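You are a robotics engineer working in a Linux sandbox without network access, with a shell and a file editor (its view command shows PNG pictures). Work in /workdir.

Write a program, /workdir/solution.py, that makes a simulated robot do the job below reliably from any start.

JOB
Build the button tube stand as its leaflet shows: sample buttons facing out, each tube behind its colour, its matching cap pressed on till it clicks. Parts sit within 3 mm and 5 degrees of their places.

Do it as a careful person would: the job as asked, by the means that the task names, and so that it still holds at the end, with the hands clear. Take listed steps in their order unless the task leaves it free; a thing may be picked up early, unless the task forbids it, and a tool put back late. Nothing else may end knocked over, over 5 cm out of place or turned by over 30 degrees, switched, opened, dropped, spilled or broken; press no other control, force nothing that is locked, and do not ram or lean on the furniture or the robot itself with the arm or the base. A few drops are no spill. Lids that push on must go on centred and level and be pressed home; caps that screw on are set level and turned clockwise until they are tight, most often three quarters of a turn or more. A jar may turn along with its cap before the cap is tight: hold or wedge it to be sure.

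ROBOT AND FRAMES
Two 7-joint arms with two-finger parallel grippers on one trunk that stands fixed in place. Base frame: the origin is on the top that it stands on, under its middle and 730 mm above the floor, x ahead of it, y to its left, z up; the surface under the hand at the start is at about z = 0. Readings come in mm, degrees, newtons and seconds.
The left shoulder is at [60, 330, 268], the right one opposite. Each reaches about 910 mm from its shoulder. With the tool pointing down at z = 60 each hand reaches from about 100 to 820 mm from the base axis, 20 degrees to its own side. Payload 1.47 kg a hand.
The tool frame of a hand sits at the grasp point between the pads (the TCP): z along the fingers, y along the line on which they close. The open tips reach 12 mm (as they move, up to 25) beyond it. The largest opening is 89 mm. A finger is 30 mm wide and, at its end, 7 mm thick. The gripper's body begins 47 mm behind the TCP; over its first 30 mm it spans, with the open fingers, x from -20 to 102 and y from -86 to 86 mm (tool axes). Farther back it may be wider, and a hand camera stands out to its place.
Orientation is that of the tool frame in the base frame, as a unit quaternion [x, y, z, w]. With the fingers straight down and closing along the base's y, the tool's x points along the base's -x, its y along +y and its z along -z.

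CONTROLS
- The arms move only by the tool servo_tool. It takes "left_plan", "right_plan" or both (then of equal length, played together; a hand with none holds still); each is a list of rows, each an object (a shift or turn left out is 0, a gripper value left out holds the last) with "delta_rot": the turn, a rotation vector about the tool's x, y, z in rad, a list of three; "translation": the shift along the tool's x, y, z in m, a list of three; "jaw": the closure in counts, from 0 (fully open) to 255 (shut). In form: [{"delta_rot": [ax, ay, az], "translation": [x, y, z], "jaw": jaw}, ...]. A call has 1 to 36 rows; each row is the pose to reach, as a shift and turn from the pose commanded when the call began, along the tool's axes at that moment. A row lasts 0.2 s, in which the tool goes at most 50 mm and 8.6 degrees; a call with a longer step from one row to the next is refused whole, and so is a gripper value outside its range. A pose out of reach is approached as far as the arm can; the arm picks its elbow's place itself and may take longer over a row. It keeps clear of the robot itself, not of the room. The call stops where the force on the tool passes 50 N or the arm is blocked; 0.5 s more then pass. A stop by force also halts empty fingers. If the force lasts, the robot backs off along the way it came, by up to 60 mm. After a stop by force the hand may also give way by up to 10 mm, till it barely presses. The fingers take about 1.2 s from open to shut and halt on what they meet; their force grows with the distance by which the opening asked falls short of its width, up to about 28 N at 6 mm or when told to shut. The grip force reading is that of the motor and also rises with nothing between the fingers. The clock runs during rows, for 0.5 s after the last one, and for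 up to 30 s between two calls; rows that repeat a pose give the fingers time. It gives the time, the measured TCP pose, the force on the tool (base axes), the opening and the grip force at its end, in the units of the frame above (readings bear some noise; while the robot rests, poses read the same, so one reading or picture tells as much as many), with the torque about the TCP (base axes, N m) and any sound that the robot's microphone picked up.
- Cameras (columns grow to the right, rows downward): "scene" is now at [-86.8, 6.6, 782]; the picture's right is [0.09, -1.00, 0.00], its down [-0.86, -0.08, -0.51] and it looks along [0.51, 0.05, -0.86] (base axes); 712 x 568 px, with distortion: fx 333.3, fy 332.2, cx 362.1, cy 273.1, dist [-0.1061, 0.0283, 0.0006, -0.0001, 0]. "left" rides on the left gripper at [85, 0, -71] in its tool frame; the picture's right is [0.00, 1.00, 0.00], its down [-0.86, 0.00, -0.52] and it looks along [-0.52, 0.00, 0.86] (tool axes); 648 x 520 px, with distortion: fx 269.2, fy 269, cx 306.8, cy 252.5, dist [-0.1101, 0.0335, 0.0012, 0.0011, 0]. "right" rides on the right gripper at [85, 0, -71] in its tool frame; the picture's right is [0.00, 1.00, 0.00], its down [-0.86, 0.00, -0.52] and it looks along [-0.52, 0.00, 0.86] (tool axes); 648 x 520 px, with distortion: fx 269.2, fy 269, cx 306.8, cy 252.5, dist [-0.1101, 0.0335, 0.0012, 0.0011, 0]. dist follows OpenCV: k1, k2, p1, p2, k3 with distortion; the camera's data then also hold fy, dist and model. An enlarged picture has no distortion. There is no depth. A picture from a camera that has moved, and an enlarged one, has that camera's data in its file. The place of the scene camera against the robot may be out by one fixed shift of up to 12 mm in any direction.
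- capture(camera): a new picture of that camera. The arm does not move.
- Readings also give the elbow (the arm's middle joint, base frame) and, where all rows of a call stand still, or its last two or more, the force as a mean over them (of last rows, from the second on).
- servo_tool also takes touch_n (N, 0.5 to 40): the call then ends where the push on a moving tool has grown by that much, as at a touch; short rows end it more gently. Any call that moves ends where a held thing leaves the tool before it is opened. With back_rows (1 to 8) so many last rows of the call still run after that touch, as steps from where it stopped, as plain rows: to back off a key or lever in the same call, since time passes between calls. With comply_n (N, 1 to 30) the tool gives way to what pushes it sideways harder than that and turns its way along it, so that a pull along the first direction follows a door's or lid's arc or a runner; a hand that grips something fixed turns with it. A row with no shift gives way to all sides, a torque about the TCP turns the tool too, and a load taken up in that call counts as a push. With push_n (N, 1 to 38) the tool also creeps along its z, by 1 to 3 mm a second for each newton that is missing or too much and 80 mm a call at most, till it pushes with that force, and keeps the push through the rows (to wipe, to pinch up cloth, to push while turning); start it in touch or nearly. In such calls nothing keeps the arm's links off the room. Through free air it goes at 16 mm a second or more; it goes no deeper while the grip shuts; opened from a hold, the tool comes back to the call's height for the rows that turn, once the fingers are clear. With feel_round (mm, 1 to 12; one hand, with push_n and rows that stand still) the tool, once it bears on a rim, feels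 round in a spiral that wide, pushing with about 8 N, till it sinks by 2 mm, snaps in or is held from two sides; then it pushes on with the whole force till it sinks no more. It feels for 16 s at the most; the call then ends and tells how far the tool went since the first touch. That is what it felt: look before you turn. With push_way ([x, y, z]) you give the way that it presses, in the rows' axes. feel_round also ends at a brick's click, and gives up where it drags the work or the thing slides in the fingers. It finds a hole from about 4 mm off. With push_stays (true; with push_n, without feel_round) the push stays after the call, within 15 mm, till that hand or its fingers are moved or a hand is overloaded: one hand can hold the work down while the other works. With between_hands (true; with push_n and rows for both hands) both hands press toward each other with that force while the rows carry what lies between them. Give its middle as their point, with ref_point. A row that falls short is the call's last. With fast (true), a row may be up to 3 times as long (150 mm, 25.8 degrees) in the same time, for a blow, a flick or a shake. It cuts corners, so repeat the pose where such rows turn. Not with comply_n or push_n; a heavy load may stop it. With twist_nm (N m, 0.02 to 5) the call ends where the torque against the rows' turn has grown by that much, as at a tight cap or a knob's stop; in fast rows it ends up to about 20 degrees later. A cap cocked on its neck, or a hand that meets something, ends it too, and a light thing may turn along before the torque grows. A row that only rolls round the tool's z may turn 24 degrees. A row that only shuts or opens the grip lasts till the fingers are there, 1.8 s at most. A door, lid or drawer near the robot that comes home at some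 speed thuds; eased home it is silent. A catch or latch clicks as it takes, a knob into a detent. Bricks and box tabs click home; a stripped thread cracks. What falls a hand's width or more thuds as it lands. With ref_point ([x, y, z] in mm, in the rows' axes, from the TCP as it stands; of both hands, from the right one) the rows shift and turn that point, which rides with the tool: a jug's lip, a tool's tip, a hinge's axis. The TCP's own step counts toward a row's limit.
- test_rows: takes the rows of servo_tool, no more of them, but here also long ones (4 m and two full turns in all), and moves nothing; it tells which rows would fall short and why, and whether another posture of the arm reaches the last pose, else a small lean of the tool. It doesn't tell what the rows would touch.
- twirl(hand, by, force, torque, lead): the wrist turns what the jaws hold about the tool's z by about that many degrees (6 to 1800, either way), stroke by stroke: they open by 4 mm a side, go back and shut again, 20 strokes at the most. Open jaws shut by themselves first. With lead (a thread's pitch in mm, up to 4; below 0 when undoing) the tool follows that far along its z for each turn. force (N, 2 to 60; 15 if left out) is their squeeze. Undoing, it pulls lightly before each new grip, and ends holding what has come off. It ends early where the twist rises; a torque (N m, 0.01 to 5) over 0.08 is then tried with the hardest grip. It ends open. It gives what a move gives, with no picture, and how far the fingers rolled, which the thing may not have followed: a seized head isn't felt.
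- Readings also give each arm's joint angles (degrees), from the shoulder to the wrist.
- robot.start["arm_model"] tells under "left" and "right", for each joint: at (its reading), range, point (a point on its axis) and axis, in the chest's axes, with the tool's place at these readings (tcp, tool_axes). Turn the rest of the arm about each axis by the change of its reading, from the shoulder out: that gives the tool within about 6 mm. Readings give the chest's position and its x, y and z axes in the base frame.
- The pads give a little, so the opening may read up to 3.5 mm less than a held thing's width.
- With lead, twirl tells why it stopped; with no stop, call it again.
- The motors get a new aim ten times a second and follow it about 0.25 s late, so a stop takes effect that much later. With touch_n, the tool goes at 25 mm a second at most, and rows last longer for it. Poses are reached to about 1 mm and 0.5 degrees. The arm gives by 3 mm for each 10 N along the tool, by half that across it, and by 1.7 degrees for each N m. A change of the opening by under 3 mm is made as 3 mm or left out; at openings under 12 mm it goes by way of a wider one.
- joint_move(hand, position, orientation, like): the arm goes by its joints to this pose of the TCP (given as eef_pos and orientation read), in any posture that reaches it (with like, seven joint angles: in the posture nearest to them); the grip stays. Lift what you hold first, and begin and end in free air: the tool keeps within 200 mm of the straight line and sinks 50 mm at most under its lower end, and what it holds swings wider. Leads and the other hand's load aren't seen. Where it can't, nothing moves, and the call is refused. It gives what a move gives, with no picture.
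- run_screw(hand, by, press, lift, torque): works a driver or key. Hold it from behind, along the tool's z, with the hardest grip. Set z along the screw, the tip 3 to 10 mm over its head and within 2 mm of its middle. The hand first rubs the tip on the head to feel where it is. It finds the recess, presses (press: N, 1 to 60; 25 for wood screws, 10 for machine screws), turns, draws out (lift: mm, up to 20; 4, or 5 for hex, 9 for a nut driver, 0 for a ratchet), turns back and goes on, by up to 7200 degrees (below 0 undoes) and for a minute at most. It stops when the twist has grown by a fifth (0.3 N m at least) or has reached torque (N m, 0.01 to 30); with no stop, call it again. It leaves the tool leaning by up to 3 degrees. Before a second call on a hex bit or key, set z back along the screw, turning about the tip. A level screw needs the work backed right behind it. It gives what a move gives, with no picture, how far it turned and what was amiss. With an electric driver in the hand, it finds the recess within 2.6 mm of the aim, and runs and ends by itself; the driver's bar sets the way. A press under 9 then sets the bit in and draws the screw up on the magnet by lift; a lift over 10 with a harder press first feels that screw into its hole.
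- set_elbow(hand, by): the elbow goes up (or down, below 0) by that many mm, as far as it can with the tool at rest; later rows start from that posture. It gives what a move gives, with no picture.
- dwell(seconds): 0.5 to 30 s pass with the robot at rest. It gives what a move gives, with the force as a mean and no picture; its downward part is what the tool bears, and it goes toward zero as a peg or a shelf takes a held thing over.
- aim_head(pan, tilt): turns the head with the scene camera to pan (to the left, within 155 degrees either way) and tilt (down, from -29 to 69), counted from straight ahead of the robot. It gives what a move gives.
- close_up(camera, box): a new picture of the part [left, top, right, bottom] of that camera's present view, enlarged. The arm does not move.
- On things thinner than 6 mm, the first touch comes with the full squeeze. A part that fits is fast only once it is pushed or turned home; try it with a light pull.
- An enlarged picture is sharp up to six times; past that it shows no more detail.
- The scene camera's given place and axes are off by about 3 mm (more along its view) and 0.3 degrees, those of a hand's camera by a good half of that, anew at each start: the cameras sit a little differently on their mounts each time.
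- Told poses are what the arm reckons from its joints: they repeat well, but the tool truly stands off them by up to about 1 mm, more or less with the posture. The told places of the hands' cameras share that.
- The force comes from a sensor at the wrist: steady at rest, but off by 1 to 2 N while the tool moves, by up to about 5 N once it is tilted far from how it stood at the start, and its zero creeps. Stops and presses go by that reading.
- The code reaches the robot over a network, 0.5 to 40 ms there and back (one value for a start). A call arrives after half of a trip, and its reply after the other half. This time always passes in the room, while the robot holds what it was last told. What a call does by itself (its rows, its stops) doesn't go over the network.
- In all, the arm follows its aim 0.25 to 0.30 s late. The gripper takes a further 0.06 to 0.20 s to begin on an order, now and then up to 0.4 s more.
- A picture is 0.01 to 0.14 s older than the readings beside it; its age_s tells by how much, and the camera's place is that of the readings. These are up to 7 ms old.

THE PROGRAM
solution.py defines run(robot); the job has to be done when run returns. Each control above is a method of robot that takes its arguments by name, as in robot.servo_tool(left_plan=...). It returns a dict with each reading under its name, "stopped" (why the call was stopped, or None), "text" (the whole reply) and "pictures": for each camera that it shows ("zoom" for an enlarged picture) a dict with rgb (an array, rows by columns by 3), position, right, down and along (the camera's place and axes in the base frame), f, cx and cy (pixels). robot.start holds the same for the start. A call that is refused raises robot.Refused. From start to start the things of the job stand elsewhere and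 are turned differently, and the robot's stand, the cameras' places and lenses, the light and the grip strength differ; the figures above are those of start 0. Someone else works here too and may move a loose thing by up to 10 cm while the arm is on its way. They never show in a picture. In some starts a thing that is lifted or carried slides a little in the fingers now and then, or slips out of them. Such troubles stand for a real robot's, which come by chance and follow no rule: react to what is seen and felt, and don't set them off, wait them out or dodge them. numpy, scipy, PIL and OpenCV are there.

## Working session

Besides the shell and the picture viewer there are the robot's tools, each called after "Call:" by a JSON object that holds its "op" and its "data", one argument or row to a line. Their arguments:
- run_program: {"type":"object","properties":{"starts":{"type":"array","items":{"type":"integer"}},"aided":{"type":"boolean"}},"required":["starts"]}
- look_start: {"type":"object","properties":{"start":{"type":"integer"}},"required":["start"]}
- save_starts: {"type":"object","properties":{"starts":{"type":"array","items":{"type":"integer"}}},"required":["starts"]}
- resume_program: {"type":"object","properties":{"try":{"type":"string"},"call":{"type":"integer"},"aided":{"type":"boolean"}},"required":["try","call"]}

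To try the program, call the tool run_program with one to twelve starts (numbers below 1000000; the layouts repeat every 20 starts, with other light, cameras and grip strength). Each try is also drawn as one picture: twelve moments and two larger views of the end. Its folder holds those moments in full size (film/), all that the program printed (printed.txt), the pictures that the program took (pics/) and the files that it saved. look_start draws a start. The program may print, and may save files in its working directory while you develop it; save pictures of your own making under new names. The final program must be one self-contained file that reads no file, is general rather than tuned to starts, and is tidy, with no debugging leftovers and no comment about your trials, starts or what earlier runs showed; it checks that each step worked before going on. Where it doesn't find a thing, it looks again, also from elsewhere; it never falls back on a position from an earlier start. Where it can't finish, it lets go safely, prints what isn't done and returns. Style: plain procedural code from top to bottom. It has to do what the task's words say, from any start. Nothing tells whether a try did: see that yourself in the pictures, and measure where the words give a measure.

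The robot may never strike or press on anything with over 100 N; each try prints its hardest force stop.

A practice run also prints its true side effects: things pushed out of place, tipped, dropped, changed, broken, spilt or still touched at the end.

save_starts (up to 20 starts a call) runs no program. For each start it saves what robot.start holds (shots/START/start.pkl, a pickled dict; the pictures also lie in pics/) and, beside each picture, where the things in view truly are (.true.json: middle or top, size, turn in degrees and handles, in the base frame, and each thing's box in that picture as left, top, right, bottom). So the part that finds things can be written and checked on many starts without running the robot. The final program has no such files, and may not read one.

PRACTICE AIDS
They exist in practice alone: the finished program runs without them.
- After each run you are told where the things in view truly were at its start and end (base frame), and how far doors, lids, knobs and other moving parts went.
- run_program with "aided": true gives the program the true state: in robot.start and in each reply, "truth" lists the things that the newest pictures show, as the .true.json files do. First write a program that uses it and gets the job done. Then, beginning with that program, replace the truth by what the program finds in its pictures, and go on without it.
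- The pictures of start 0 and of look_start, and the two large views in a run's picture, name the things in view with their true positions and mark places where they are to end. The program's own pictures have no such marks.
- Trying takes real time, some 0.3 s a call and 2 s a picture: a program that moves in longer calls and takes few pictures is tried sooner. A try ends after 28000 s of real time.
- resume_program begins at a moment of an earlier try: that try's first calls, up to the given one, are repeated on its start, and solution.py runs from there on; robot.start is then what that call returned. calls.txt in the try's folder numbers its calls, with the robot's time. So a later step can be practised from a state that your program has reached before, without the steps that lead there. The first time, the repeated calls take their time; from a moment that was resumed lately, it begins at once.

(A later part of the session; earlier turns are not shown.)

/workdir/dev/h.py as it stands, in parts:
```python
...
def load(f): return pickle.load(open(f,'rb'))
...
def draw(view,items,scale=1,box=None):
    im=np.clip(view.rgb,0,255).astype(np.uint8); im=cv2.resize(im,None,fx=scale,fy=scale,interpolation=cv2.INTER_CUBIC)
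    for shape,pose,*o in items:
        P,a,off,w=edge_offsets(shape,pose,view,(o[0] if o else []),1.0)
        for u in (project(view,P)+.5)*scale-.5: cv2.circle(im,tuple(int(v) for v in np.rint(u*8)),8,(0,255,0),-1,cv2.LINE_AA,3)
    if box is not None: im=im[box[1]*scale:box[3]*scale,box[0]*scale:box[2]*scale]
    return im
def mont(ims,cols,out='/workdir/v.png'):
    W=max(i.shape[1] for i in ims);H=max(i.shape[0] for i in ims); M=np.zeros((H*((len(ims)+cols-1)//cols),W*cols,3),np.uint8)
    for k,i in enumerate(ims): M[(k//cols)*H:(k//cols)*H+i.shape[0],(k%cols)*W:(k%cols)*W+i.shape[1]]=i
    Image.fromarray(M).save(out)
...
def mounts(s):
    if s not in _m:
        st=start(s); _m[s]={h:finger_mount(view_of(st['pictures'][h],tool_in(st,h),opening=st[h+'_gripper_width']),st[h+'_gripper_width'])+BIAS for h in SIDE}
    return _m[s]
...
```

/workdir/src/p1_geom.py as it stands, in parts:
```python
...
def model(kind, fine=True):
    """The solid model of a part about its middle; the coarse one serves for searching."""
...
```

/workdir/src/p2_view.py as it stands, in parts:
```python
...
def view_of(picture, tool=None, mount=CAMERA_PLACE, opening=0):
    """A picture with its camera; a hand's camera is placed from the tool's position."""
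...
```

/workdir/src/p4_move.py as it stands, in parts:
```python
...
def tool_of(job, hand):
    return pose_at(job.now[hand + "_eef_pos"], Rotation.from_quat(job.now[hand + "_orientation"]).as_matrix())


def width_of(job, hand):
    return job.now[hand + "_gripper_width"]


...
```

Call:
{"op": "run_program", "data": {
  "starts": [16,17],
  "aided": true
}}

```text
start 16: the program ran to its end; ended at 2543 s after 781 calls; force stops 0; side effects: none; picture: runs/014_start16/film.png
truly, at the start (base frame, mm): holed plate middle [405.0, -150.0, 26.0], turned -90.0 degrees; sample strip middle [488.0, -150.0, 31.0], turned -90.0 degrees; end piece middle [270.0, 95.0, 45.0], turned -90.0 degrees; end piece middle [270.0, -395.0, 45.0], turned -90.0 degrees; orange button tube middle [415.0, 145.0, 54.0], turned -90.0 degrees; pink button tube middle [350.0, 75.0, 54.0], turned -90.0 degrees; purple button tube middle [480.0, 145.0, 54.0], turned -90.0 degrees; blue button tube middle [350.0, 215.0, 54.0], turned -90.0 degrees; teal button tube middle [415.0, 215.0, 54.0], turned -90.0 degrees; white button tube middle [350.0, 145.0, 54.0], turned -90.0 degrees; black button tube middle [415.0, 75.0, 54.0], turned -90.0 degrees; orange tube cap middle [350.0, -445.0, 19.0], turned -90.0 degrees; pink tube cap middle [415.0, -515.0, 19.0], turned -90.0 degrees; purple tube cap middle [402.0, -361.0, 19.0], turned 75.0 degrees; blue tube cap middle [480.0, -445.0, 19.0], turned -90.0 degrees; teal tube cap middle [350.0, -375.0, 19.0], turned -90.0 degrees
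truly, at the end (base frame, mm): holed plate middle [411.0, 251.0, 14.0], turned -88.0 degrees; sample strip middle [257.0, -147.0, 41.0], turned -104.0 degrees; end piece middle [340.0, -10.0, 56.0], turned -104.0 degrees; end piece middle [274.0, -309.0, 56.0], turned -104.0 degrees; orange button tube middle [333.0, -43.0, 64.0], turned -96.0 degrees; pink button tube middle [434.0, -181.0, 23.0], turned 92.0 degrees; purple button tube middle [314.0, -119.0, 64.0], turned -114.0 degrees; blue button tube middle [304.0, -159.0, 64.0], turned -112.0 degrees; teal button tube middle [295.0, -198.0, 64.0], turned -113.0 degrees; white button tube middle [263.0, -204.0, 47.0], turned 166.0 degrees; black button tube middle [276.0, -276.0, 64.0], turned 178.0 degrees; orange tube cap middle [333.0, -38.0, 113.0], turned -129.0 degrees; pink tube cap middle [320.0, -88.0, 43.0], turned -126.0 degrees; purple tube cap middle [368.0, -211.0, 19.0], turned -108.0 degrees; blue tube cap middle [304.0, -159.0, 107.0], turned -110.0 degrees; teal tube cap middle [295.0, -198.0, 107.0], turned -97.0 degrees
The stand is built.

start 17: the program ran to its end; ended at 206 s after 119 calls; force stops 0; side effects: none; picture: runs/014_start17/film.png
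truly, at the start (base frame, mm): holed plate middle [355.0, 0.0, 26.0], turned -90.0 degrees; sample strip middle [438.0, 0.0, 31.0], turned -90.0 degrees; end piece middle [220.0, 245.0, 45.0], turned -90.0 degrees; end piece middle [220.0, -245.0, 45.0], turned -90.0 degrees; orange button tube middle [365.0, 295.0, 54.0], turned -90.0 degrees; pink button tube middle [300.0, 225.0, 54.0], turned -90.0 degrees; purple button tube middle [430.0, 295.0, 54.0], turned -90.0 degrees; blue button tube middle [300.0, 365.0, 54.0], turned -90.0 degrees; teal button tube middle [365.0, 365.0, 54.0], turned -90.0 degrees; white button tube middle [300.0, 295.0, 54.0], turned -90.0 degrees; black button tube middle [365.0, 225.0, 54.0], turned -90.0 degrees; orange tube cap middle [300.0, -295.0, 19.0], turned -90.0 degrees; pink tube cap middle [365.0, -365.0, 19.0], turned -90.0 degrees; purple tube cap middle [365.0, -225.0, 19.0], turned -90.0 degrees; blue tube cap middle [430.0, -295.0, 19.0], turned -90.0 degrees; teal tube cap middle [300.0, -225.0, 19.0], turned -90.0 degrees
truly, at the end (base frame, mm): holed plate middle [355.0, 0.0, 26.0], turned -90.0 degrees; sample strip middle [438.0, 0.0, 31.0], turned -90.0 degrees; end piece middle [220.0, 245.0, 45.0], turned -90.0 degrees; end piece middle [219.0, -194.0, 29.0], turned -92.0 degrees; orange button tube middle [365.0, 295.0, 54.0], turned -90.0 degrees; pink button tube middle [300.0, 225.0, 54.0], turned -90.0 degrees; purple button tube middle [430.0, 295.0, 54.0], turned -90.0 degrees; blue button tube middle [300.0, 365.0, 54.0], turned -90.0 degrees; teal button tube middle [365.0, 365.0, 54.0], turned -90.0 degrees; white button tube middle [300.0, 295.0, 54.0], turned -90.0 degrees; black button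 tube middle [365.0, 225.0, 54.0], turned -90.0 degrees; orange tube cap middle [300.0, -295.0, 19.0], turned -90.0 degrees; pink tube cap middle [365.0, -365.0, 19.0], turned -90.0 degrees; purple tube cap middle [365.0, -225.0, 19.0], turned -90.0 degrees; blue tube cap middle [430.0, -295.0, 19.0], turned -90.0 degrees; teal tube cap middle [300.0, -225.0, 19.0], turned -90.0 degrees
Not done: end piece, end piece, holed plate, sample strip, blue tube, purple tube, pink tube, orange tube, black tube, white tube, teal tube, blue cap, purple cap, pink cap, orange cap, black cap, white cap, teal cap
```

```bash
cd /workdir; head -90 runs/014_start16/log.txt | cut -c1-190
```

```text
  1 l 2.1 joint at [299.2 450.4 329.6] hd 90.0 ln 0.4 F [0.1, 0.1, 0.0] w 88.9 J [ -27  -42    0  136    0   86 -117]   
  2 r 8.1 joint at [ 300.3 -449.9  330. ] hd 270.0 ln 0.2 F [0.2, 0.1, 0.2] w 88.9 J [ -27  -41    0  135    0   86 -117]   
   pic 3 001__find_base_scene
   search base score 0.62 [ 309.82 -144.12   21.  ] no truth
   pic 4 002__survey_scene
  5 l 12.2 joint at [409.6 105.4 300.1] hd 179.9 ln 0.3 F [0.5, 0.4, 0.3] w 88.9 J [ 32 -12   1 118   0  74  33]   
  6 l 13.1 servo at [409.6 105.7 300.1] hd 179.9 ln 0.2 F [0.5, 0.3, 0.3] w 88.9 J [ 32 -12   1 118   0  74  32]   
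   pic 7 003__survey_left
  8 l 16.9 joint at [299.8 449.8 329.8] hd 90.0 ln 0.2 F [0.2, 0.0, -0.2] w 88.9 J [ -27  -42    1  135    0   86 -117]   
  9 r 19.7 joint at [ 409.7 -393.7  300.3] hd 180.0 ln 0.3 F [0.0, 0.0, 0.2] w 88.9 J [-10 -24   0 129   0  75 -10]   
  10 r 20.5 servo at [ 409.5 -393.8  300.4] hd 180.0 ln 0.3 F [0.3, 0.1, 0.1] w 88.9 J [-10 -24   0 129   0  75 -10]   
   pic 11 004__survey_right
   track base score 0.71 moved [-0.92 -0.13  0.  ] no truth
   track base score 0.66 moved [-18.61  -4.9    0.  ] no truth
   search holed plate score 0.68 [ 405.67 -149.37   26.  ] err [0.67 0.63 0.  ] yaw 0.05 tilt 0.0/0
   search sample strip score 0.67 [ 490.66 -154.72   31.  ] err [ 4.66 -4.73  0.  ] yaw -0.34 tilt 0.0/0
   search blue tube score 0.44 [350.35 216.78  54.  ] err [ 0.35  1.78 -0.  ] yaw 0.00 tilt 0.0/0
   search purple tube score 0.49 [480.47 147.2   54.  ] err [ 0.47  2.2  -0.  ] yaw 0.00 tilt 0.0/0
   search pink tube score 0.37 [349.9   75.72  54.  ] err [-0.1   0.72  0.  ] yaw 0.00 tilt 0.0/0
   search orange tube score 0.27 [414.41 146.51  54.  ] err [-0.59  1.51  0.  ] yaw 0.00 tilt 0.0/0
   search black tube score 0.52 [414.17  75.16  54.  ] err [-0.83  0.16  0.  ] yaw 0.00 tilt 0.0/0
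   search white tube score 0.37 [350.13 146.73  54.  ] err [ 0.13  1.73 -0.  ] yaw 0.00 tilt 0.0/0
   search teal tube score 0.34 [414.98 217.57  54.  ] err [-0.02  2.57 -0.  ] yaw 0.00 tilt 0.0/0
   search end piece score 0.55 [269.99  96.24  44.5 ] err [-0.01  1.24 -0.5 ] yaw 0.17 tilt 0.0/0
   search end piece score 0.52 [ 270.4  -394.49   44.5 ] err [ 0.4   0.51 -0.5 ] yaw 1.89 tilt 0.0/0
   search blue cap score 0.62 [ 480.37 -444.06   19.  ] err [0.37 0.94 0.  ] yaw 0.00 tilt 0.0/0
   search purple cap score 0.62 [ 402.74 -360.28   19.  ] err [0.74 0.72 0.  ] yaw 0.00 tilt 0.0/0
   search pink cap score 0.52 [ 414.14 -513.7    19.  ] err [-0.86  1.3   0.  ] yaw 0.00 tilt 0.0/0
   search orange cap score 0.68 [ 350.21 -444.15   19.  ] err [0.21 0.85 0.  ] yaw 0.00 tilt 0.0/0
   search black cap score 0.75 [ 415.55 -444.07   19.  ] no truth
   search white cap score 0.43 [ 349.91 -513.59   19.  ] no truth
   search teal cap score 0.77 [ 350.25 -374.13   19.  ] err [0.25 0.87 0.  ] yaw 0.00 tilt 0.0/0
   pic 12 005__read_samples_scene
   samples True (array([0, 1, 2, 3, 4, 5, 6]), array([4, 5, 6, 0, 1, 2, 3])) shift [-16.48  -5.65  -4.47] {'left': array([ 83.53,   1.29, -68.94]), 'right': array([ 85.88,  -0.41, -70.37])}
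== end piece
  13 r 32.2 servo at [269.7  96.5 155.3] hd 180.1 ln 0.1 F [0.0, -0.1, 0.2] w 39.9 J [ 11  10  54 122 -10  52  71]   
  14 r 34.6 servo at [269.6  96.3 111. ] hd 180.0 ln 0.0 F [0.1, 0.3, 0.2] w 39.9 J [ 15  16  51 125 -17  46  76] {'touch_n': 6}  
   pic 15 006_end_piece_pick_right
   track end piece score 0.60 moved [ 0.13 -2.13 -0.  ] err [ 0.12 -0.9  -0.5 ] yaw 1.28 tilt 0.0/0
  16 r 35.6 servo at [270.   93.8 111.2] hd 181.1 ln 0.1 F [0.1, 0.2, 0.2] w 39.9 J [ 14  15  51 125 -17  46  75]   
  17 r 37.6 servo at [269.3  94.3  75.1] hd 181.5 ln 0.0 F [0.2, -0.1, 0.2] w 39.9 J [ 18  20  47 126 -22  42  78] {'touch_n': 6}  
  18 r 39.2 servo at [270.   93.7  75.2] hd 181.5 ln 0.0 F [0.1, 0.0, 0.0] w 11.9 J [ 18  20  47 126 -22  42  78]   
  19 r 40.2 servo at [269.9  94.2 110.7] hd 181.5 ln 0.1 F [0.1, 0.1, -0.4] w 11.9 J [ 15  15  50 125 -16  46  74]   
  20 r 41.6 servo at [260.8   3.3 110.6] hd 179.9 ln 0.3 F [0.1, 0.1, -0.5] w 11.9 J [  7  -8  52 143   9  41  52]   
   pic 21 007_end_piece_set_in_right
   hold end piece [-0.29  0.01 30.61] err [-0.52 -0.52 -0.  ] yaw 0.01 tilt 0.5/0
   track base score 0.62 moved [-1.07 -1.28 -0.  ] no truth
   stand True base [ 289.21 -150.44   21.  ] no truth
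  22 r 43.0 servo at [302.9   2.6 110.7] hd 179.9 ln 0.3 F [0.1, 0.2, -0.1] w 11.9 J [  3  -1  50 138   1  42  53]   
  23 r 43.8 servo at [302.5   2.4 110.6] hd 179.9 ln 0.2 F [0.0, 0.1, -0.1] w 11.9 J [  3  -1  50 139   1  42  53]   
  24 r 45.7 servo at [301.7   3.   86.6] hd 180.0 ln 0.3 F [0.3, -0.1, 0.8] w 11.9 J [  4   4  50 140  -5  38  58] {'touch_n': 5} stopped in row 2 (right hand): the force on the tool changed
  25 r 46.9 servo at [301.7   2.9  86.5] hd 180.0 ln 0.3 F [0.2, 0.0, 0.3] w 25.9 J [  4   4  50 140  -5  38  58]   
  26 r 48.1 servo at [301.7   2.9 132.1] hd 179.9 ln 0.1 F [0.3, 0.1, -0.1] w 25.9 J [  4  -5  50 137   5  46  50]   
   pic 27 008_end_piece_check_seated_right
   track base score 0.66 moved [-0.16  0.16 -0.  ] no truth
   stand True base [ 289.05 -150.27   21.  ] no truth
   track end piece score 0.58 moved [ 0.02 -0.15  0.  ] err [ 0.31 -0.44 -0.  ] yaw 0.41 tilt 0.0/0
== end piece
  28 r 49.3 servo at [302.    2.7 154.5] hd 179.9 ln 0.1 F [0.5, -0.2, 0.0] w 25.9 J [  5  -8  49 136   8  50  48]   
  29 r 52.0 servo at [ 269.1 -394.3  154. ] hd 181.8 ln 0.2 F [0.1, 0.2, 0.0] w 39.9 J [-13 -51  -4 169  -4  62 -16]   
  30 r 54.4 servo at [ 270.7 -394.7  111. ] hd 181.9 ln 0.3 F [0.0, 0.1, 0.0] w 39.9 J [-13 -45  -5 174  -4  52 -16] {'touch_n': 6}  
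   pic 31 009_end_piece_pick_right
   track end piece score 0.65 moved [-0.77 -0.43  0.  ] err [-0.38  0.08 -0.5 ] yaw 0.62 tilt 0.0/0
  32 r 55.3 servo at [ 270.3 -395.7  110.7] hd 180.7 ln 0.2 F [0.0, 0.1, 0.1] w 39.9 J [-14 -45  -4 174  -4  51 -15]   
  33 r 57.3 servo at [ 269.6 -395.4   75.2] hd 180.7 ln 0.3 F [-0.2, -0.1, 0.1] w 39.9 J [-14 -38  -5 177  -5  41 -15] {'touch_n': 6}  
  34 r 58.7 servo at [ 269.5 -395.4   75.1] hd 180.7 ln 0.3 F [0.0, 0.2, 0.1] w 11.9 J [-14 -38  -5 177  -5  41 -15]   
  35 r 59.7 servo at [ 269.2 -395.3  110.3] hd 180.7 ln 0.5 F [0.3, 0.0, -0.4] w 11.9 J [-14 -46  -5 174  -4  51 -15]   
  36 r 61.1 servo at [ 258.9 -303.   110.4] hd 179.5 ln 0.2 F [0.0, 0.0, -0.4] w 11.9 J [  2 -53   8 177   7  56   3]   
   pic 37 010_end_piece_set_in_right
   hold end piece [10.86  0.01 41.17] err [ 10.6   -0.1  -10.81] yaw -0.33 tilt 3.5/0
   track base score 0.56 moved [ 0.6   0.07 -0.  ] no truth
   stand True base [ 289.65 -150.2    21.  ] no truth
  38 r 62.3 servo at [ 288.7 -303.2  110.1] hd 180.0 ln 3.2 F [0.2, -0.1, -0.4] w 11.9 J [  1 -46   8 175   7  48   2]   
  39 r 63.7 servo at [ 289.  -303.1   99.5] hd 180.1 ln 3.2 F [-0.2, -0.2, 0.4] w 11.9 J [  1 -44   8 176   7  44   2] {'touch_n': 5} stopped in row 1 (right hand): the force on the tool cha
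  40 r 80.9 servo at [ 287.8 -301.4   98.2] hd 180.2 ln 3.0 F [-3.3, -1.3, 10.2] w 11.9 J [  2 -43   8 176   7  44   2] {'push_n': 8, 'feel_round': 4}  
   RIM end_piece
  41 r 82.5 servo at [ 287.7 -301.4   98.3] hd 180.2 ln 2.9 F [-0.1, -0.3, -0.1] w 25.9 J [  2 -43   8 176   7  44   2]   
  42 r 83.7 servo at [ 284.5 -301.8  139.3] hd 180.2 ln 3.4 F [0.2, -0.1, -0.1] w 25.9 J [  1 -52   7 173   6  56   2]   
   pic 43 011_end_piece_check_seated_right
   track base score 0.57 moved [ 0.08  0.25 -0.  ] no truth
   stand True base [ 289.73 -149.95   21.  ] no truth
   track end piece score 0.44 moved [ 6.74  0.56 -0.  ] err [-1.59  0.61 -2.  ] yaw -0.53 tilt 0.0/39
== holed plate
  44 r 84.9 servo at [ 284.4 -301.8  155.4] hd 180.2 ln 3.4 F [-0.1, 0.0, -0.1] w 25.9 J [  1 -54   7 171   6  60   2]   
  45 r 87.9 servo at [ 406.5 -149.1  154.8] hd 89.7 ln 0.1 F [0.2, -0.1, -0.3] w 67.5 J [-20 -14  47 140  13  50 108]   
  46 r 91.7 servo at [ 405.8 -149.8   73.9] hd 89.8 ln 0.1 F [0.1, 0.0, 0.0] w 67.5 J [-22   2  50 145  -2  34 119] {'touch_n': 6}  
   pic 47 012_holed_plate_pick_right
   track holed plate score 0.68 moved [-1.18 -1.24 -0.  ] err [-0.51 -0.61 -0.  ] yaw -0.19 tilt 0.0/0
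  48 r 92.8 servo at [ 404.5 -150.5   73.8] hd 89.8 ln 0.1 F [0.0, 0.0, 0.1] w 67.5 J [-22   1  50 145  -2  34 119]   
  49 r 94.8 servo at [ 404.9 -150.5   39.1] hd 89.8 ln 0.1 F [0.4, -0.2, -0.3] w 67.5 J [-20  10  46 146 -15  28 128] {'touch_n': 6}  
```

```bash
cd /workdir; grep -n -A50 "== end" runs/014_start17/log.txt | head -70 | cut -c1-190
```

```text
35:== end piece
36-  13 r 29.4 joint at [ 299.8 -450.   330.3] hd 270.0 ln 0.0 F [-0.2, 0.1, -0.2] w 88.8 J [ -27  -42    0  135    0   86 -117]   
37-  14 l 33.9 joint at [ 216.9 -245.9  204.9] hd 179.9 ln 0.3 F [0.3, 0.0, -0.1] w 88.8 J [72 26  3 86 -2 68 76]   
38-  15 l 35.1 servo at [ 216.9 -245.5  154.8] hd 179.8 ln 0.2 F [0.1, 0.2, 0.1] w 40.7 J [72 28  3 92 -2 60 76]   
39-  16 l 37.5 servo at [ 218.  -245.5  110.5] hd 179.8 ln 0.2 F [0.2, 0.1, 0.3] w 40.7 J [74 31  1 94 -1 54 75] {'touch_n': 6}  
40-   pic 17 006_end_piece_pick_left
41-   track end piece score 0.64 moved [ 4.22  0.39 -0.  ] err [ 1.71 -0.23 -0.5 ] yaw 1.46 tilt 0.0/0
42-  18 l 38.4 servo at [ 222.  -245.2  110.4] hd 181.4 ln 0.2 F [0.1, 0.2, 0.0] w 40.7 J [74 31  1 94 -1 55 76]   
43-  19 l 40.4 servo at [ 221.9 -244.8   75.2] hd 181.3 ln 0.2 F [0.2, 0.0, 0.2] w 40.7 J [73 34  1 96 -1 50 76] {'touch_n': 6}  
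44-  20 l 41.8 servo at [ 221.9 -244.7   75.1] hd 181.4 ln 0.2 F [0.0, 0.1, 0.4] w 11.8 J [73 34  1 96 -1 50 76]   
45-  21 l 42.8 servo at [ 221.9 -245.   110.3] hd 181.4 ln 0.1 F [0.1, 0.1, -0.3] w 11.8 J [73 31  1 94 -1 55 76]   
46-  22 l 44.2 servo at [ 208.7 -154.6  110.8] hd 180.2 ln 0.3 F [0.3, 0.1, 0.1] w 0.0 J [ 71  16   2 118   0  47  73]  stopped in row 4 (left hand): the held thing left the tool; the comman
47-   !! set_in end piece False
48-  24 l 46.7 servo at [ 208.7 -154.1  155.2] hd 180.3 ln 0.4 F [0.0, 0.1, -0.2] w 0.0 J [ 71  12   2 115   0  54  73]   
49-  25 l 48.3 servo at [269.7 -54.7 239.8] hd 180.2 ln 0.3 F [0.3, 0.1, 0.3] w 0.0 J [ 64  -6  -2 122   0  64  62]   
50-   pic 26 007_end_piece_relocate_left
51-  27 l 50.0 servo at [ 270.  -254.9  239.9] hd 180.2 ln 0.3 F [0.1, 0.0, 0.2] w 0.0 J [70 31  0 73  0 76 70]   
52-   pic 28 008_end_piece_relocate_left
53-   pic 29 009_end_piece_relocate_scene
54-   search end piece score 0.28 [ 227.19 -208.2    44.5 ] err [  8.19 -14.2   15.5 ] yaw 85.51 tilt 0.0/64
55-   !! relocate end piece True
56-  30 l 54.3 servo at [ 227.6 -208.7  155.1] hd 83.4 ln 0.2 F [0.2, 0.0, 0.5] w 40.0 J [ 58  23  16 101  -8  58 -19]   
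57-  31 l 56.6 servo at [ 227.5 -208.3  110.6] hd 83.5 ln 0.1 F [0.1, -0.1, 0.2] w 40.0 J [ 59  26  16 103  -9  52 -18] {'touch_n': 6}  
58-   pic 32 010_end_piece_pick_left
59-   track end piece score 0.50 moved [6.47 4.67 0.  ] err [14.65 -9.53 15.5 ] yaw 87.20 tilt 0.0/64
60-  33 l 57.6 servo at [ 233.6 -203.5  110.5] hd 85.1 ln 0.1 F [0.0, -0.1, 0.3] w 40.0 J [ 58  26  16 104  -9  52 -17]   
61-  34 l 59.6 servo at [ 234.2 -203.4   74.9] hd 85.1 ln 0.1 F [0.2, 0.2, 0.2] w 40.0 J [ 58  29  15 105 -10  47 -16] {'touch_n': 6}  
62-  35 l 61.0 servo at [ 234.2 -203.4   75. ] hd 85.5 ln 0.1 F [0.1, 0.1, 0.2] w 0.0 J [ 58  29  15 106 -10  47 -16]   
63-  36 l 62.4 servo at [ 234.2 -203.4   75. ] hd 85.5 ln 0.1 F [0.1, 0.1, 0.3] w 40.0 J [ 58  29  15 106 -10  47 -16]   
64-  37 l 63.2 servo at [ 233.8 -203.6  110.9] hd 85.4 ln 0.1 F [0.2, 0.4, 0.3] w 40.0 J [ 58  26  16 104  -9  52 -17]   
65-   !! take end piece False
66-  38 l 64.2 servo at [ 233.6 -203.4  155. ] hd 85.4 ln 0.3 F [0.1, 0.0, 0.0] w 40.0 J [ 57  22  17 102  -7  58 -18]   
67-  39 l 67.1 servo at [ 269.9 -103.6  240. ] hd 180.1 ln 0.1 F [0.3, -0.1, 0.5] w 40.0 J [ 56   2   8 113   0  65  64]   
68-   pic 40 011_end_piece_relocate_left
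69-  41 l 71.5 joint at [299.7 449.8 329.7] hd 89.8 ln 0.3 F [0.1, 0.1, 0.0] w 40.0 J [ -27  -42    0  136    0   86 -117]   
70-  42 r 74.7 joint at [ 270.3 -302.9  239.5] hd 179.9 ln 0.2 F [-0.2, 0.4, -0.1] w 88.8 J [  7 -56   0 157   0  79   7]   
71-  43 r 75.5 servo at [ 270.2 -303.6  239.9] hd 179.9 ln 0.2 F [0.2, 0.2, 0.0] w 88.8 J [  7 -56   0 157   0  79   7]   
72-   pic 44 012_end_piece_relocate_right
73-   pic 45 013_end_piece_relocate_scene
74-   search end piece score 0.28 [ 231.74 -204.85   44.5 ] err [ 12.74 -10.85  15.5 ] yaw 84.98 tilt 0.0/64
75-   !! relocate end piece True
76-  46 r 79.9 joint at [ 300.  -450.1  330.4] hd 269.9 ln 0.3 F [-0.1, 0.3, -0.3] w 88.8 J [ -27  -42    0  135    0   86 -117]   
77-  47 l 86.0 joint at [ 231.6 -204.8  204.7] hd 262.9 ln 0.2 F [0.0, 0.1, 0.1] w 40.0 J [ 71  19   1  97   0  64 155]   
78-  48 l 87.0 servo at [ 231.9 -204.9  155. ] hd 262.9 ln 0.2 F [0.2, 0.0, 0.0] w 40.0 J [ 71  21   1 101   0  57 155]   
79-  49 l 89.3 servo at [ 231.8 -204.9  110.3] hd 262.9 ln 0.2 F [0.1, -0.1, 0.1] w 40.0 J [ 71  25   1 104   0  51 155] {'touch_n': 6}  
80-   pic 50 014_end_piece_pick_left
81-   track end piece score 0.47 moved [ 3.15 -1.77  0.  ] err [ 15.89 -12.62  15.5 ] yaw 86.21 tilt 0.0/64
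82-  51 l 90.3 servo at [ 235.6 -206.8  110.5] hd 264.3 ln 0.2 F [0.1, 0.2, -0.1] w 40.0 J [ 71  25   1 103   0  51 156]   
83-  52 l 92.3 servo at [ 235.1 -206.5   75.7] hd 264.3 ln 0.2 F [0.1, 0.1, 0.0] w 40.0 J [ 71  28   1 105   0  47 156] {'touch_n': 6}  
84-  53 l 93.9 servo at [ 235.1 -206.5   75.8] hd 264.3 ln 0.2 F [0.1, 0.1, 0.0] w 0.0 J [ 71  28   1 105   0  47 156]   
85-  54 l 95.2 servo at [ 235.1 -206.5   75.8] hd 264.3 ln 0.2 F [-0.1, 0.1, 0.1] w 40.0 J [ 71  28   1 105   0  47 156]   
```

```bash
cd /workdir; grep -E "^==|hold |!!|RIM|stand |REFUSED" runs/014_start16/log.txt | cut -c1-130 | awk 'NR<=110' | sed 's/   */ /g'
```

```text
== end piece
 hold end piece [-0.29 0.01 30.61] err [-0.52 -0.52 -0. ] yaw 0.01 tilt 0.5/0
 stand True base [ 289.21 -150.44 21. ] no truth
 stand True base [ 289.05 -150.27 21. ] no truth
== end piece
 hold end piece [10.86 0.01 41.17] err [ 10.6 -0.1 -10.81] yaw -0.33 tilt 3.5/0
 stand True base [ 289.65 -150.2 21. ] no truth
 RIM end_piece
 stand True base [ 289.73 -149.95 21. ] no truth
== holed plate
 hold holed plate [-0.02 0.02 13.12] err [-0.02 0.1 -0.62] yaw -0.04 tilt 0.4/0
 stand True base [ 289.73 -149.9 21. ] no truth
 RIM holed_plate
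 RIM holed_plate
 stand True base [ 284.7 -152.12 21. ] no truth
== sample strip
 hold sample strip [-0.19 -2.14 25.59] err [ 0.37 -0.4 -0.59] yaw -0.27 tilt 0.4/0
 stand True base [ 288.99 -151.58 21. ] no truth
 RIM sample_strip
 stand True base [ 289.11 -150.68 21. ] no truth
== blue tube
 hold blue tube [ 0.4 0. 46.2] err [ 0.31 0.82 -0.19] yaw 0.00 tilt 0.4/1
 stand True holed plate [ 300.25 -151.78 78. ] err [ 0.25 0.22 -3. ] yaw -0.06 tilt 0.0/1
 RIM blue_tube
 stand True holed plate [ 299.59 -150.28 78. ] err [ 0.59 1.72 -3. ] yaw -0.10 tilt 0.0/1
== purple tube
 hold purple tube [-7.37 0.01 54.05] err [ 0.39 9. -7.54] yaw 0.00 tilt 10.9/0
 stand True holed plate [ 299.38 -151.36 78. ] err [ 0.38 0.64 -3. ] yaw -0.08 tilt 0.0/1
 RIM purple_tube
 RIM purple_tube
 RIM purple_tube
 !! lower_into purple tube False
 hold purple tube [-7.35 0.01 54.06] err [ 0.74 10.59 -5.54] yaw 0.00 tilt 0.5/10
 stand True holed plate [ 302.16 -149.82 78. ] err [ 0.16 0.18 -3. ] yaw -0.35 tilt 0.0/1
 RIM purple_tube
 RIM purple_tube
 RIM purple_tube
 stand True holed plate [ 307.18 -149.19 78. ] err [ 1.18 0.81 -3. ] yaw 0.02 tilt 0.0/1
== pink tube
 hold pink tube [-0.68 0. 46.26] err [-0.16 1.74 0.34] yaw 0.00 tilt 0.4/1
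 stand True holed plate [ 306.58 -150.2 78. ] err [ 0.58 -0.2 -3. ] yaw -0.07 tilt 0.0/1
 RIM pink_tube
 stand True holed plate [ 307.11 -148.38 78. ] err [ 0.11 0.62 -3. ] yaw 0.02 tilt 0.0/1
== orange tube
 hold orange tube [ 0.08 0. 45.19] err [-0.01 1.75 0.61] yaw 0.00 tilt 0.4/0
 stand True holed plate [ 305.37 -148.89 78. ] err [-1.63 0.11 -3. ] yaw -0.74 tilt 0.0/1
 stand True holed plate [ 306.4 -146.75 78. ] err [-0.6 3.25 -3. ] yaw -0.36 tilt 0.0/1
== black tube
 hold black tube [ 0.3 -0. 45.4] err [-0.89 -2.28 0.6 ] yaw 0.00 tilt 0.5/1
 stand True holed plate [ 306.49 -149.1 78. ] err [-0.51 0.9 -3. ] yaw -0.08 tilt 0.0/1
 RIM black_tube
 RIM black_tube
 RIM black_tube
 !! lower_into black tube False
 hold black tube [ 0.25 -0.01 45.39] err [-0.23 -1.52 1.01] yaw 0.00 tilt 0.6/1
 stand True holed plate [ 302.7 -150.07 78. ] err [-1.3 0.93 -4. ] yaw -0.06 tilt 0.0/2
 RIM black_tube
 RIM black_tube
 RIM black_tube
 !! lower_into black tube False
 hold black tube [ 0.41 -0.01 45.39] err [-0.36 -1.43 0.71] yaw 0.00 tilt 0.4/1
 stand True holed plate [ 303.96 -149.68 78. ] err [-0.04 1.32 -4. ] yaw -0.72 tilt 0.0/1
 RIM black_tube
 RIM black_tube
 RIM black_tube
 !! lower_into black tube False
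 !! set_in black tube False
 !! relocate black tube True
 hold black tube [-0.1 0. 45.4] err [-1.03 -1.68 1. ] yaw 0.00 tilt 0.4/1
 stand True holed plate [ 306.29 -150.98 78. ] err [-0.71 1.02 -4. ] yaw -0.84 tilt 0.0/1
 RIM black_tube
 RIM black_tube
 RIM black_tube
 !! lower_into black tube False
 hold black tube [-0.14 0. 45.4 ] err [-0.41 -1.56 1.21] yaw 0.00 tilt 0.4/1
 stand True holed plate [ 306.49 -152.02 78. ] err [-0.51 0.98 -4. ] yaw -0.42 tilt 0.0/1
 RIM black_tube
 RIM black_tube
 RIM black_tube
 !! lower_into black tube False
 hold black tube [-0.06 0. 45.39] err [ 0.35 -0.68 1.61] yaw 0.00 tilt 0.4/1
 stand True holed plate [ 306.04 -152.52 78. ] err [ 0.04 0.48 -4. ] yaw -0.10 tilt 0.0/1
 RIM black_tube
 RIM black_tube
 RIM black_tube
 !! lower_into black tube False
 !! set_in black tube False
 !! relocate black tube True
 hold black tube [-0.09 0. 46.1 ] err [-0.74 -1.53 0.3 ] yaw 0.00 tilt 0.4/0
 stand True holed plate [ 307.72 -155.4 78. ] err [ 0.72 0.6 -4. ] yaw 0.31 tilt 0.0/1
 RIM black_tube
 RIM black_tube
 RIM black_tube
 !! lower_into black tube False
 hold black tube [-0.36 0. 46.09] err [ 0.21 -1.41 0.61] yaw 0.00 tilt 0.5/2
 stand True holed plate [ 307.49 -155.2 78. ] err [ 0.49 0.8 -4. ] yaw 0.18 tilt 0.0/1
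 RIM black_tube
 RIM black_tube
 RIM black_tube
 !! lower_into black tube False
 hold black tube [-0.9 0. 46.06] err [-0.45 -1.11 0.14] yaw 0.00 tilt 0.5/3
 stand True holed plate [ 309.12 -154.89 78. ] err [ 0.12 1.11 -4. ] yaw -0.40 tilt 0.0/1
 RIM black_tube
 RIM black_tube
 RIM black_tube
 !! lower_into black tube False
 !! set_in black tube False
 !! relocate black tube True
 hold black tube [ 0.33 -0. 45.51] err [-0.89 -1.25 -0.01] yaw 0.00 tilt 0.4/0
 stand True holed plate [ 308.36 -155.44 78. ] err [-0.64 1.56 -4. ] yaw -0.22 tilt 0.0/1
```

```bash
cd /workdir/dev; cat >> h.py <<'E'
def rec(f):
    d=load(f); j=SimpleNamespace(**d['job']); cam=d['cam']
    if cam=='scene': v=view_of(d['pic']); v.eye+=j.scene_shift
    else: v=view_of(d['pic'],tool_of(j,cam),j.mounts[cam],width_of(j,cam))
    v.cam=cam; j.truth=d['truth'] or []; j.part=None if d['part'] is None else j.parts[d['part']]
    return j,v
def tn(part): return {'base':'tube stand base','plate':'holed plate','strip':'sample strip','end':'end piece','tube':part.colour+' button tube','cap':part.colour+' tube cap'}[part.kind]
def tru(j,part,pose=None):
    pose=part.pose if pose is None else pose
    L=[t for t in j.truth if t['name']==tn(part)]
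    return min(L,key=lambda t:np.linalg.norm(pose[:3,3]-t['centre'])) if L else None
def G(pat): return sorted(glob.glob('/workdir/runs/'+pat+'.pkl'))
def raw(f): return np.asarray(load(f)['pic']['rgb'])
E
cat > t10.py <<'E'
from h import *
F=G('014_start16/*end*set_in*')+G('014_start16/*plate_set_in*')[:1]+G('014_start16/*strip_set_in*')[:1]+G('014_start16/*blue_tube_set_in*')[:1]+G('014_start16/*blue_cap_set_in*')[:1]
ims=[]
for f in F:
    j,v=rec(f); ims.append(draw(v,[(model(j.hold.part.kind),v.tool@j.hold.pose,v.hand)]))
mont(ims,3)
E
python t10.py
```

```text
(no output)
```

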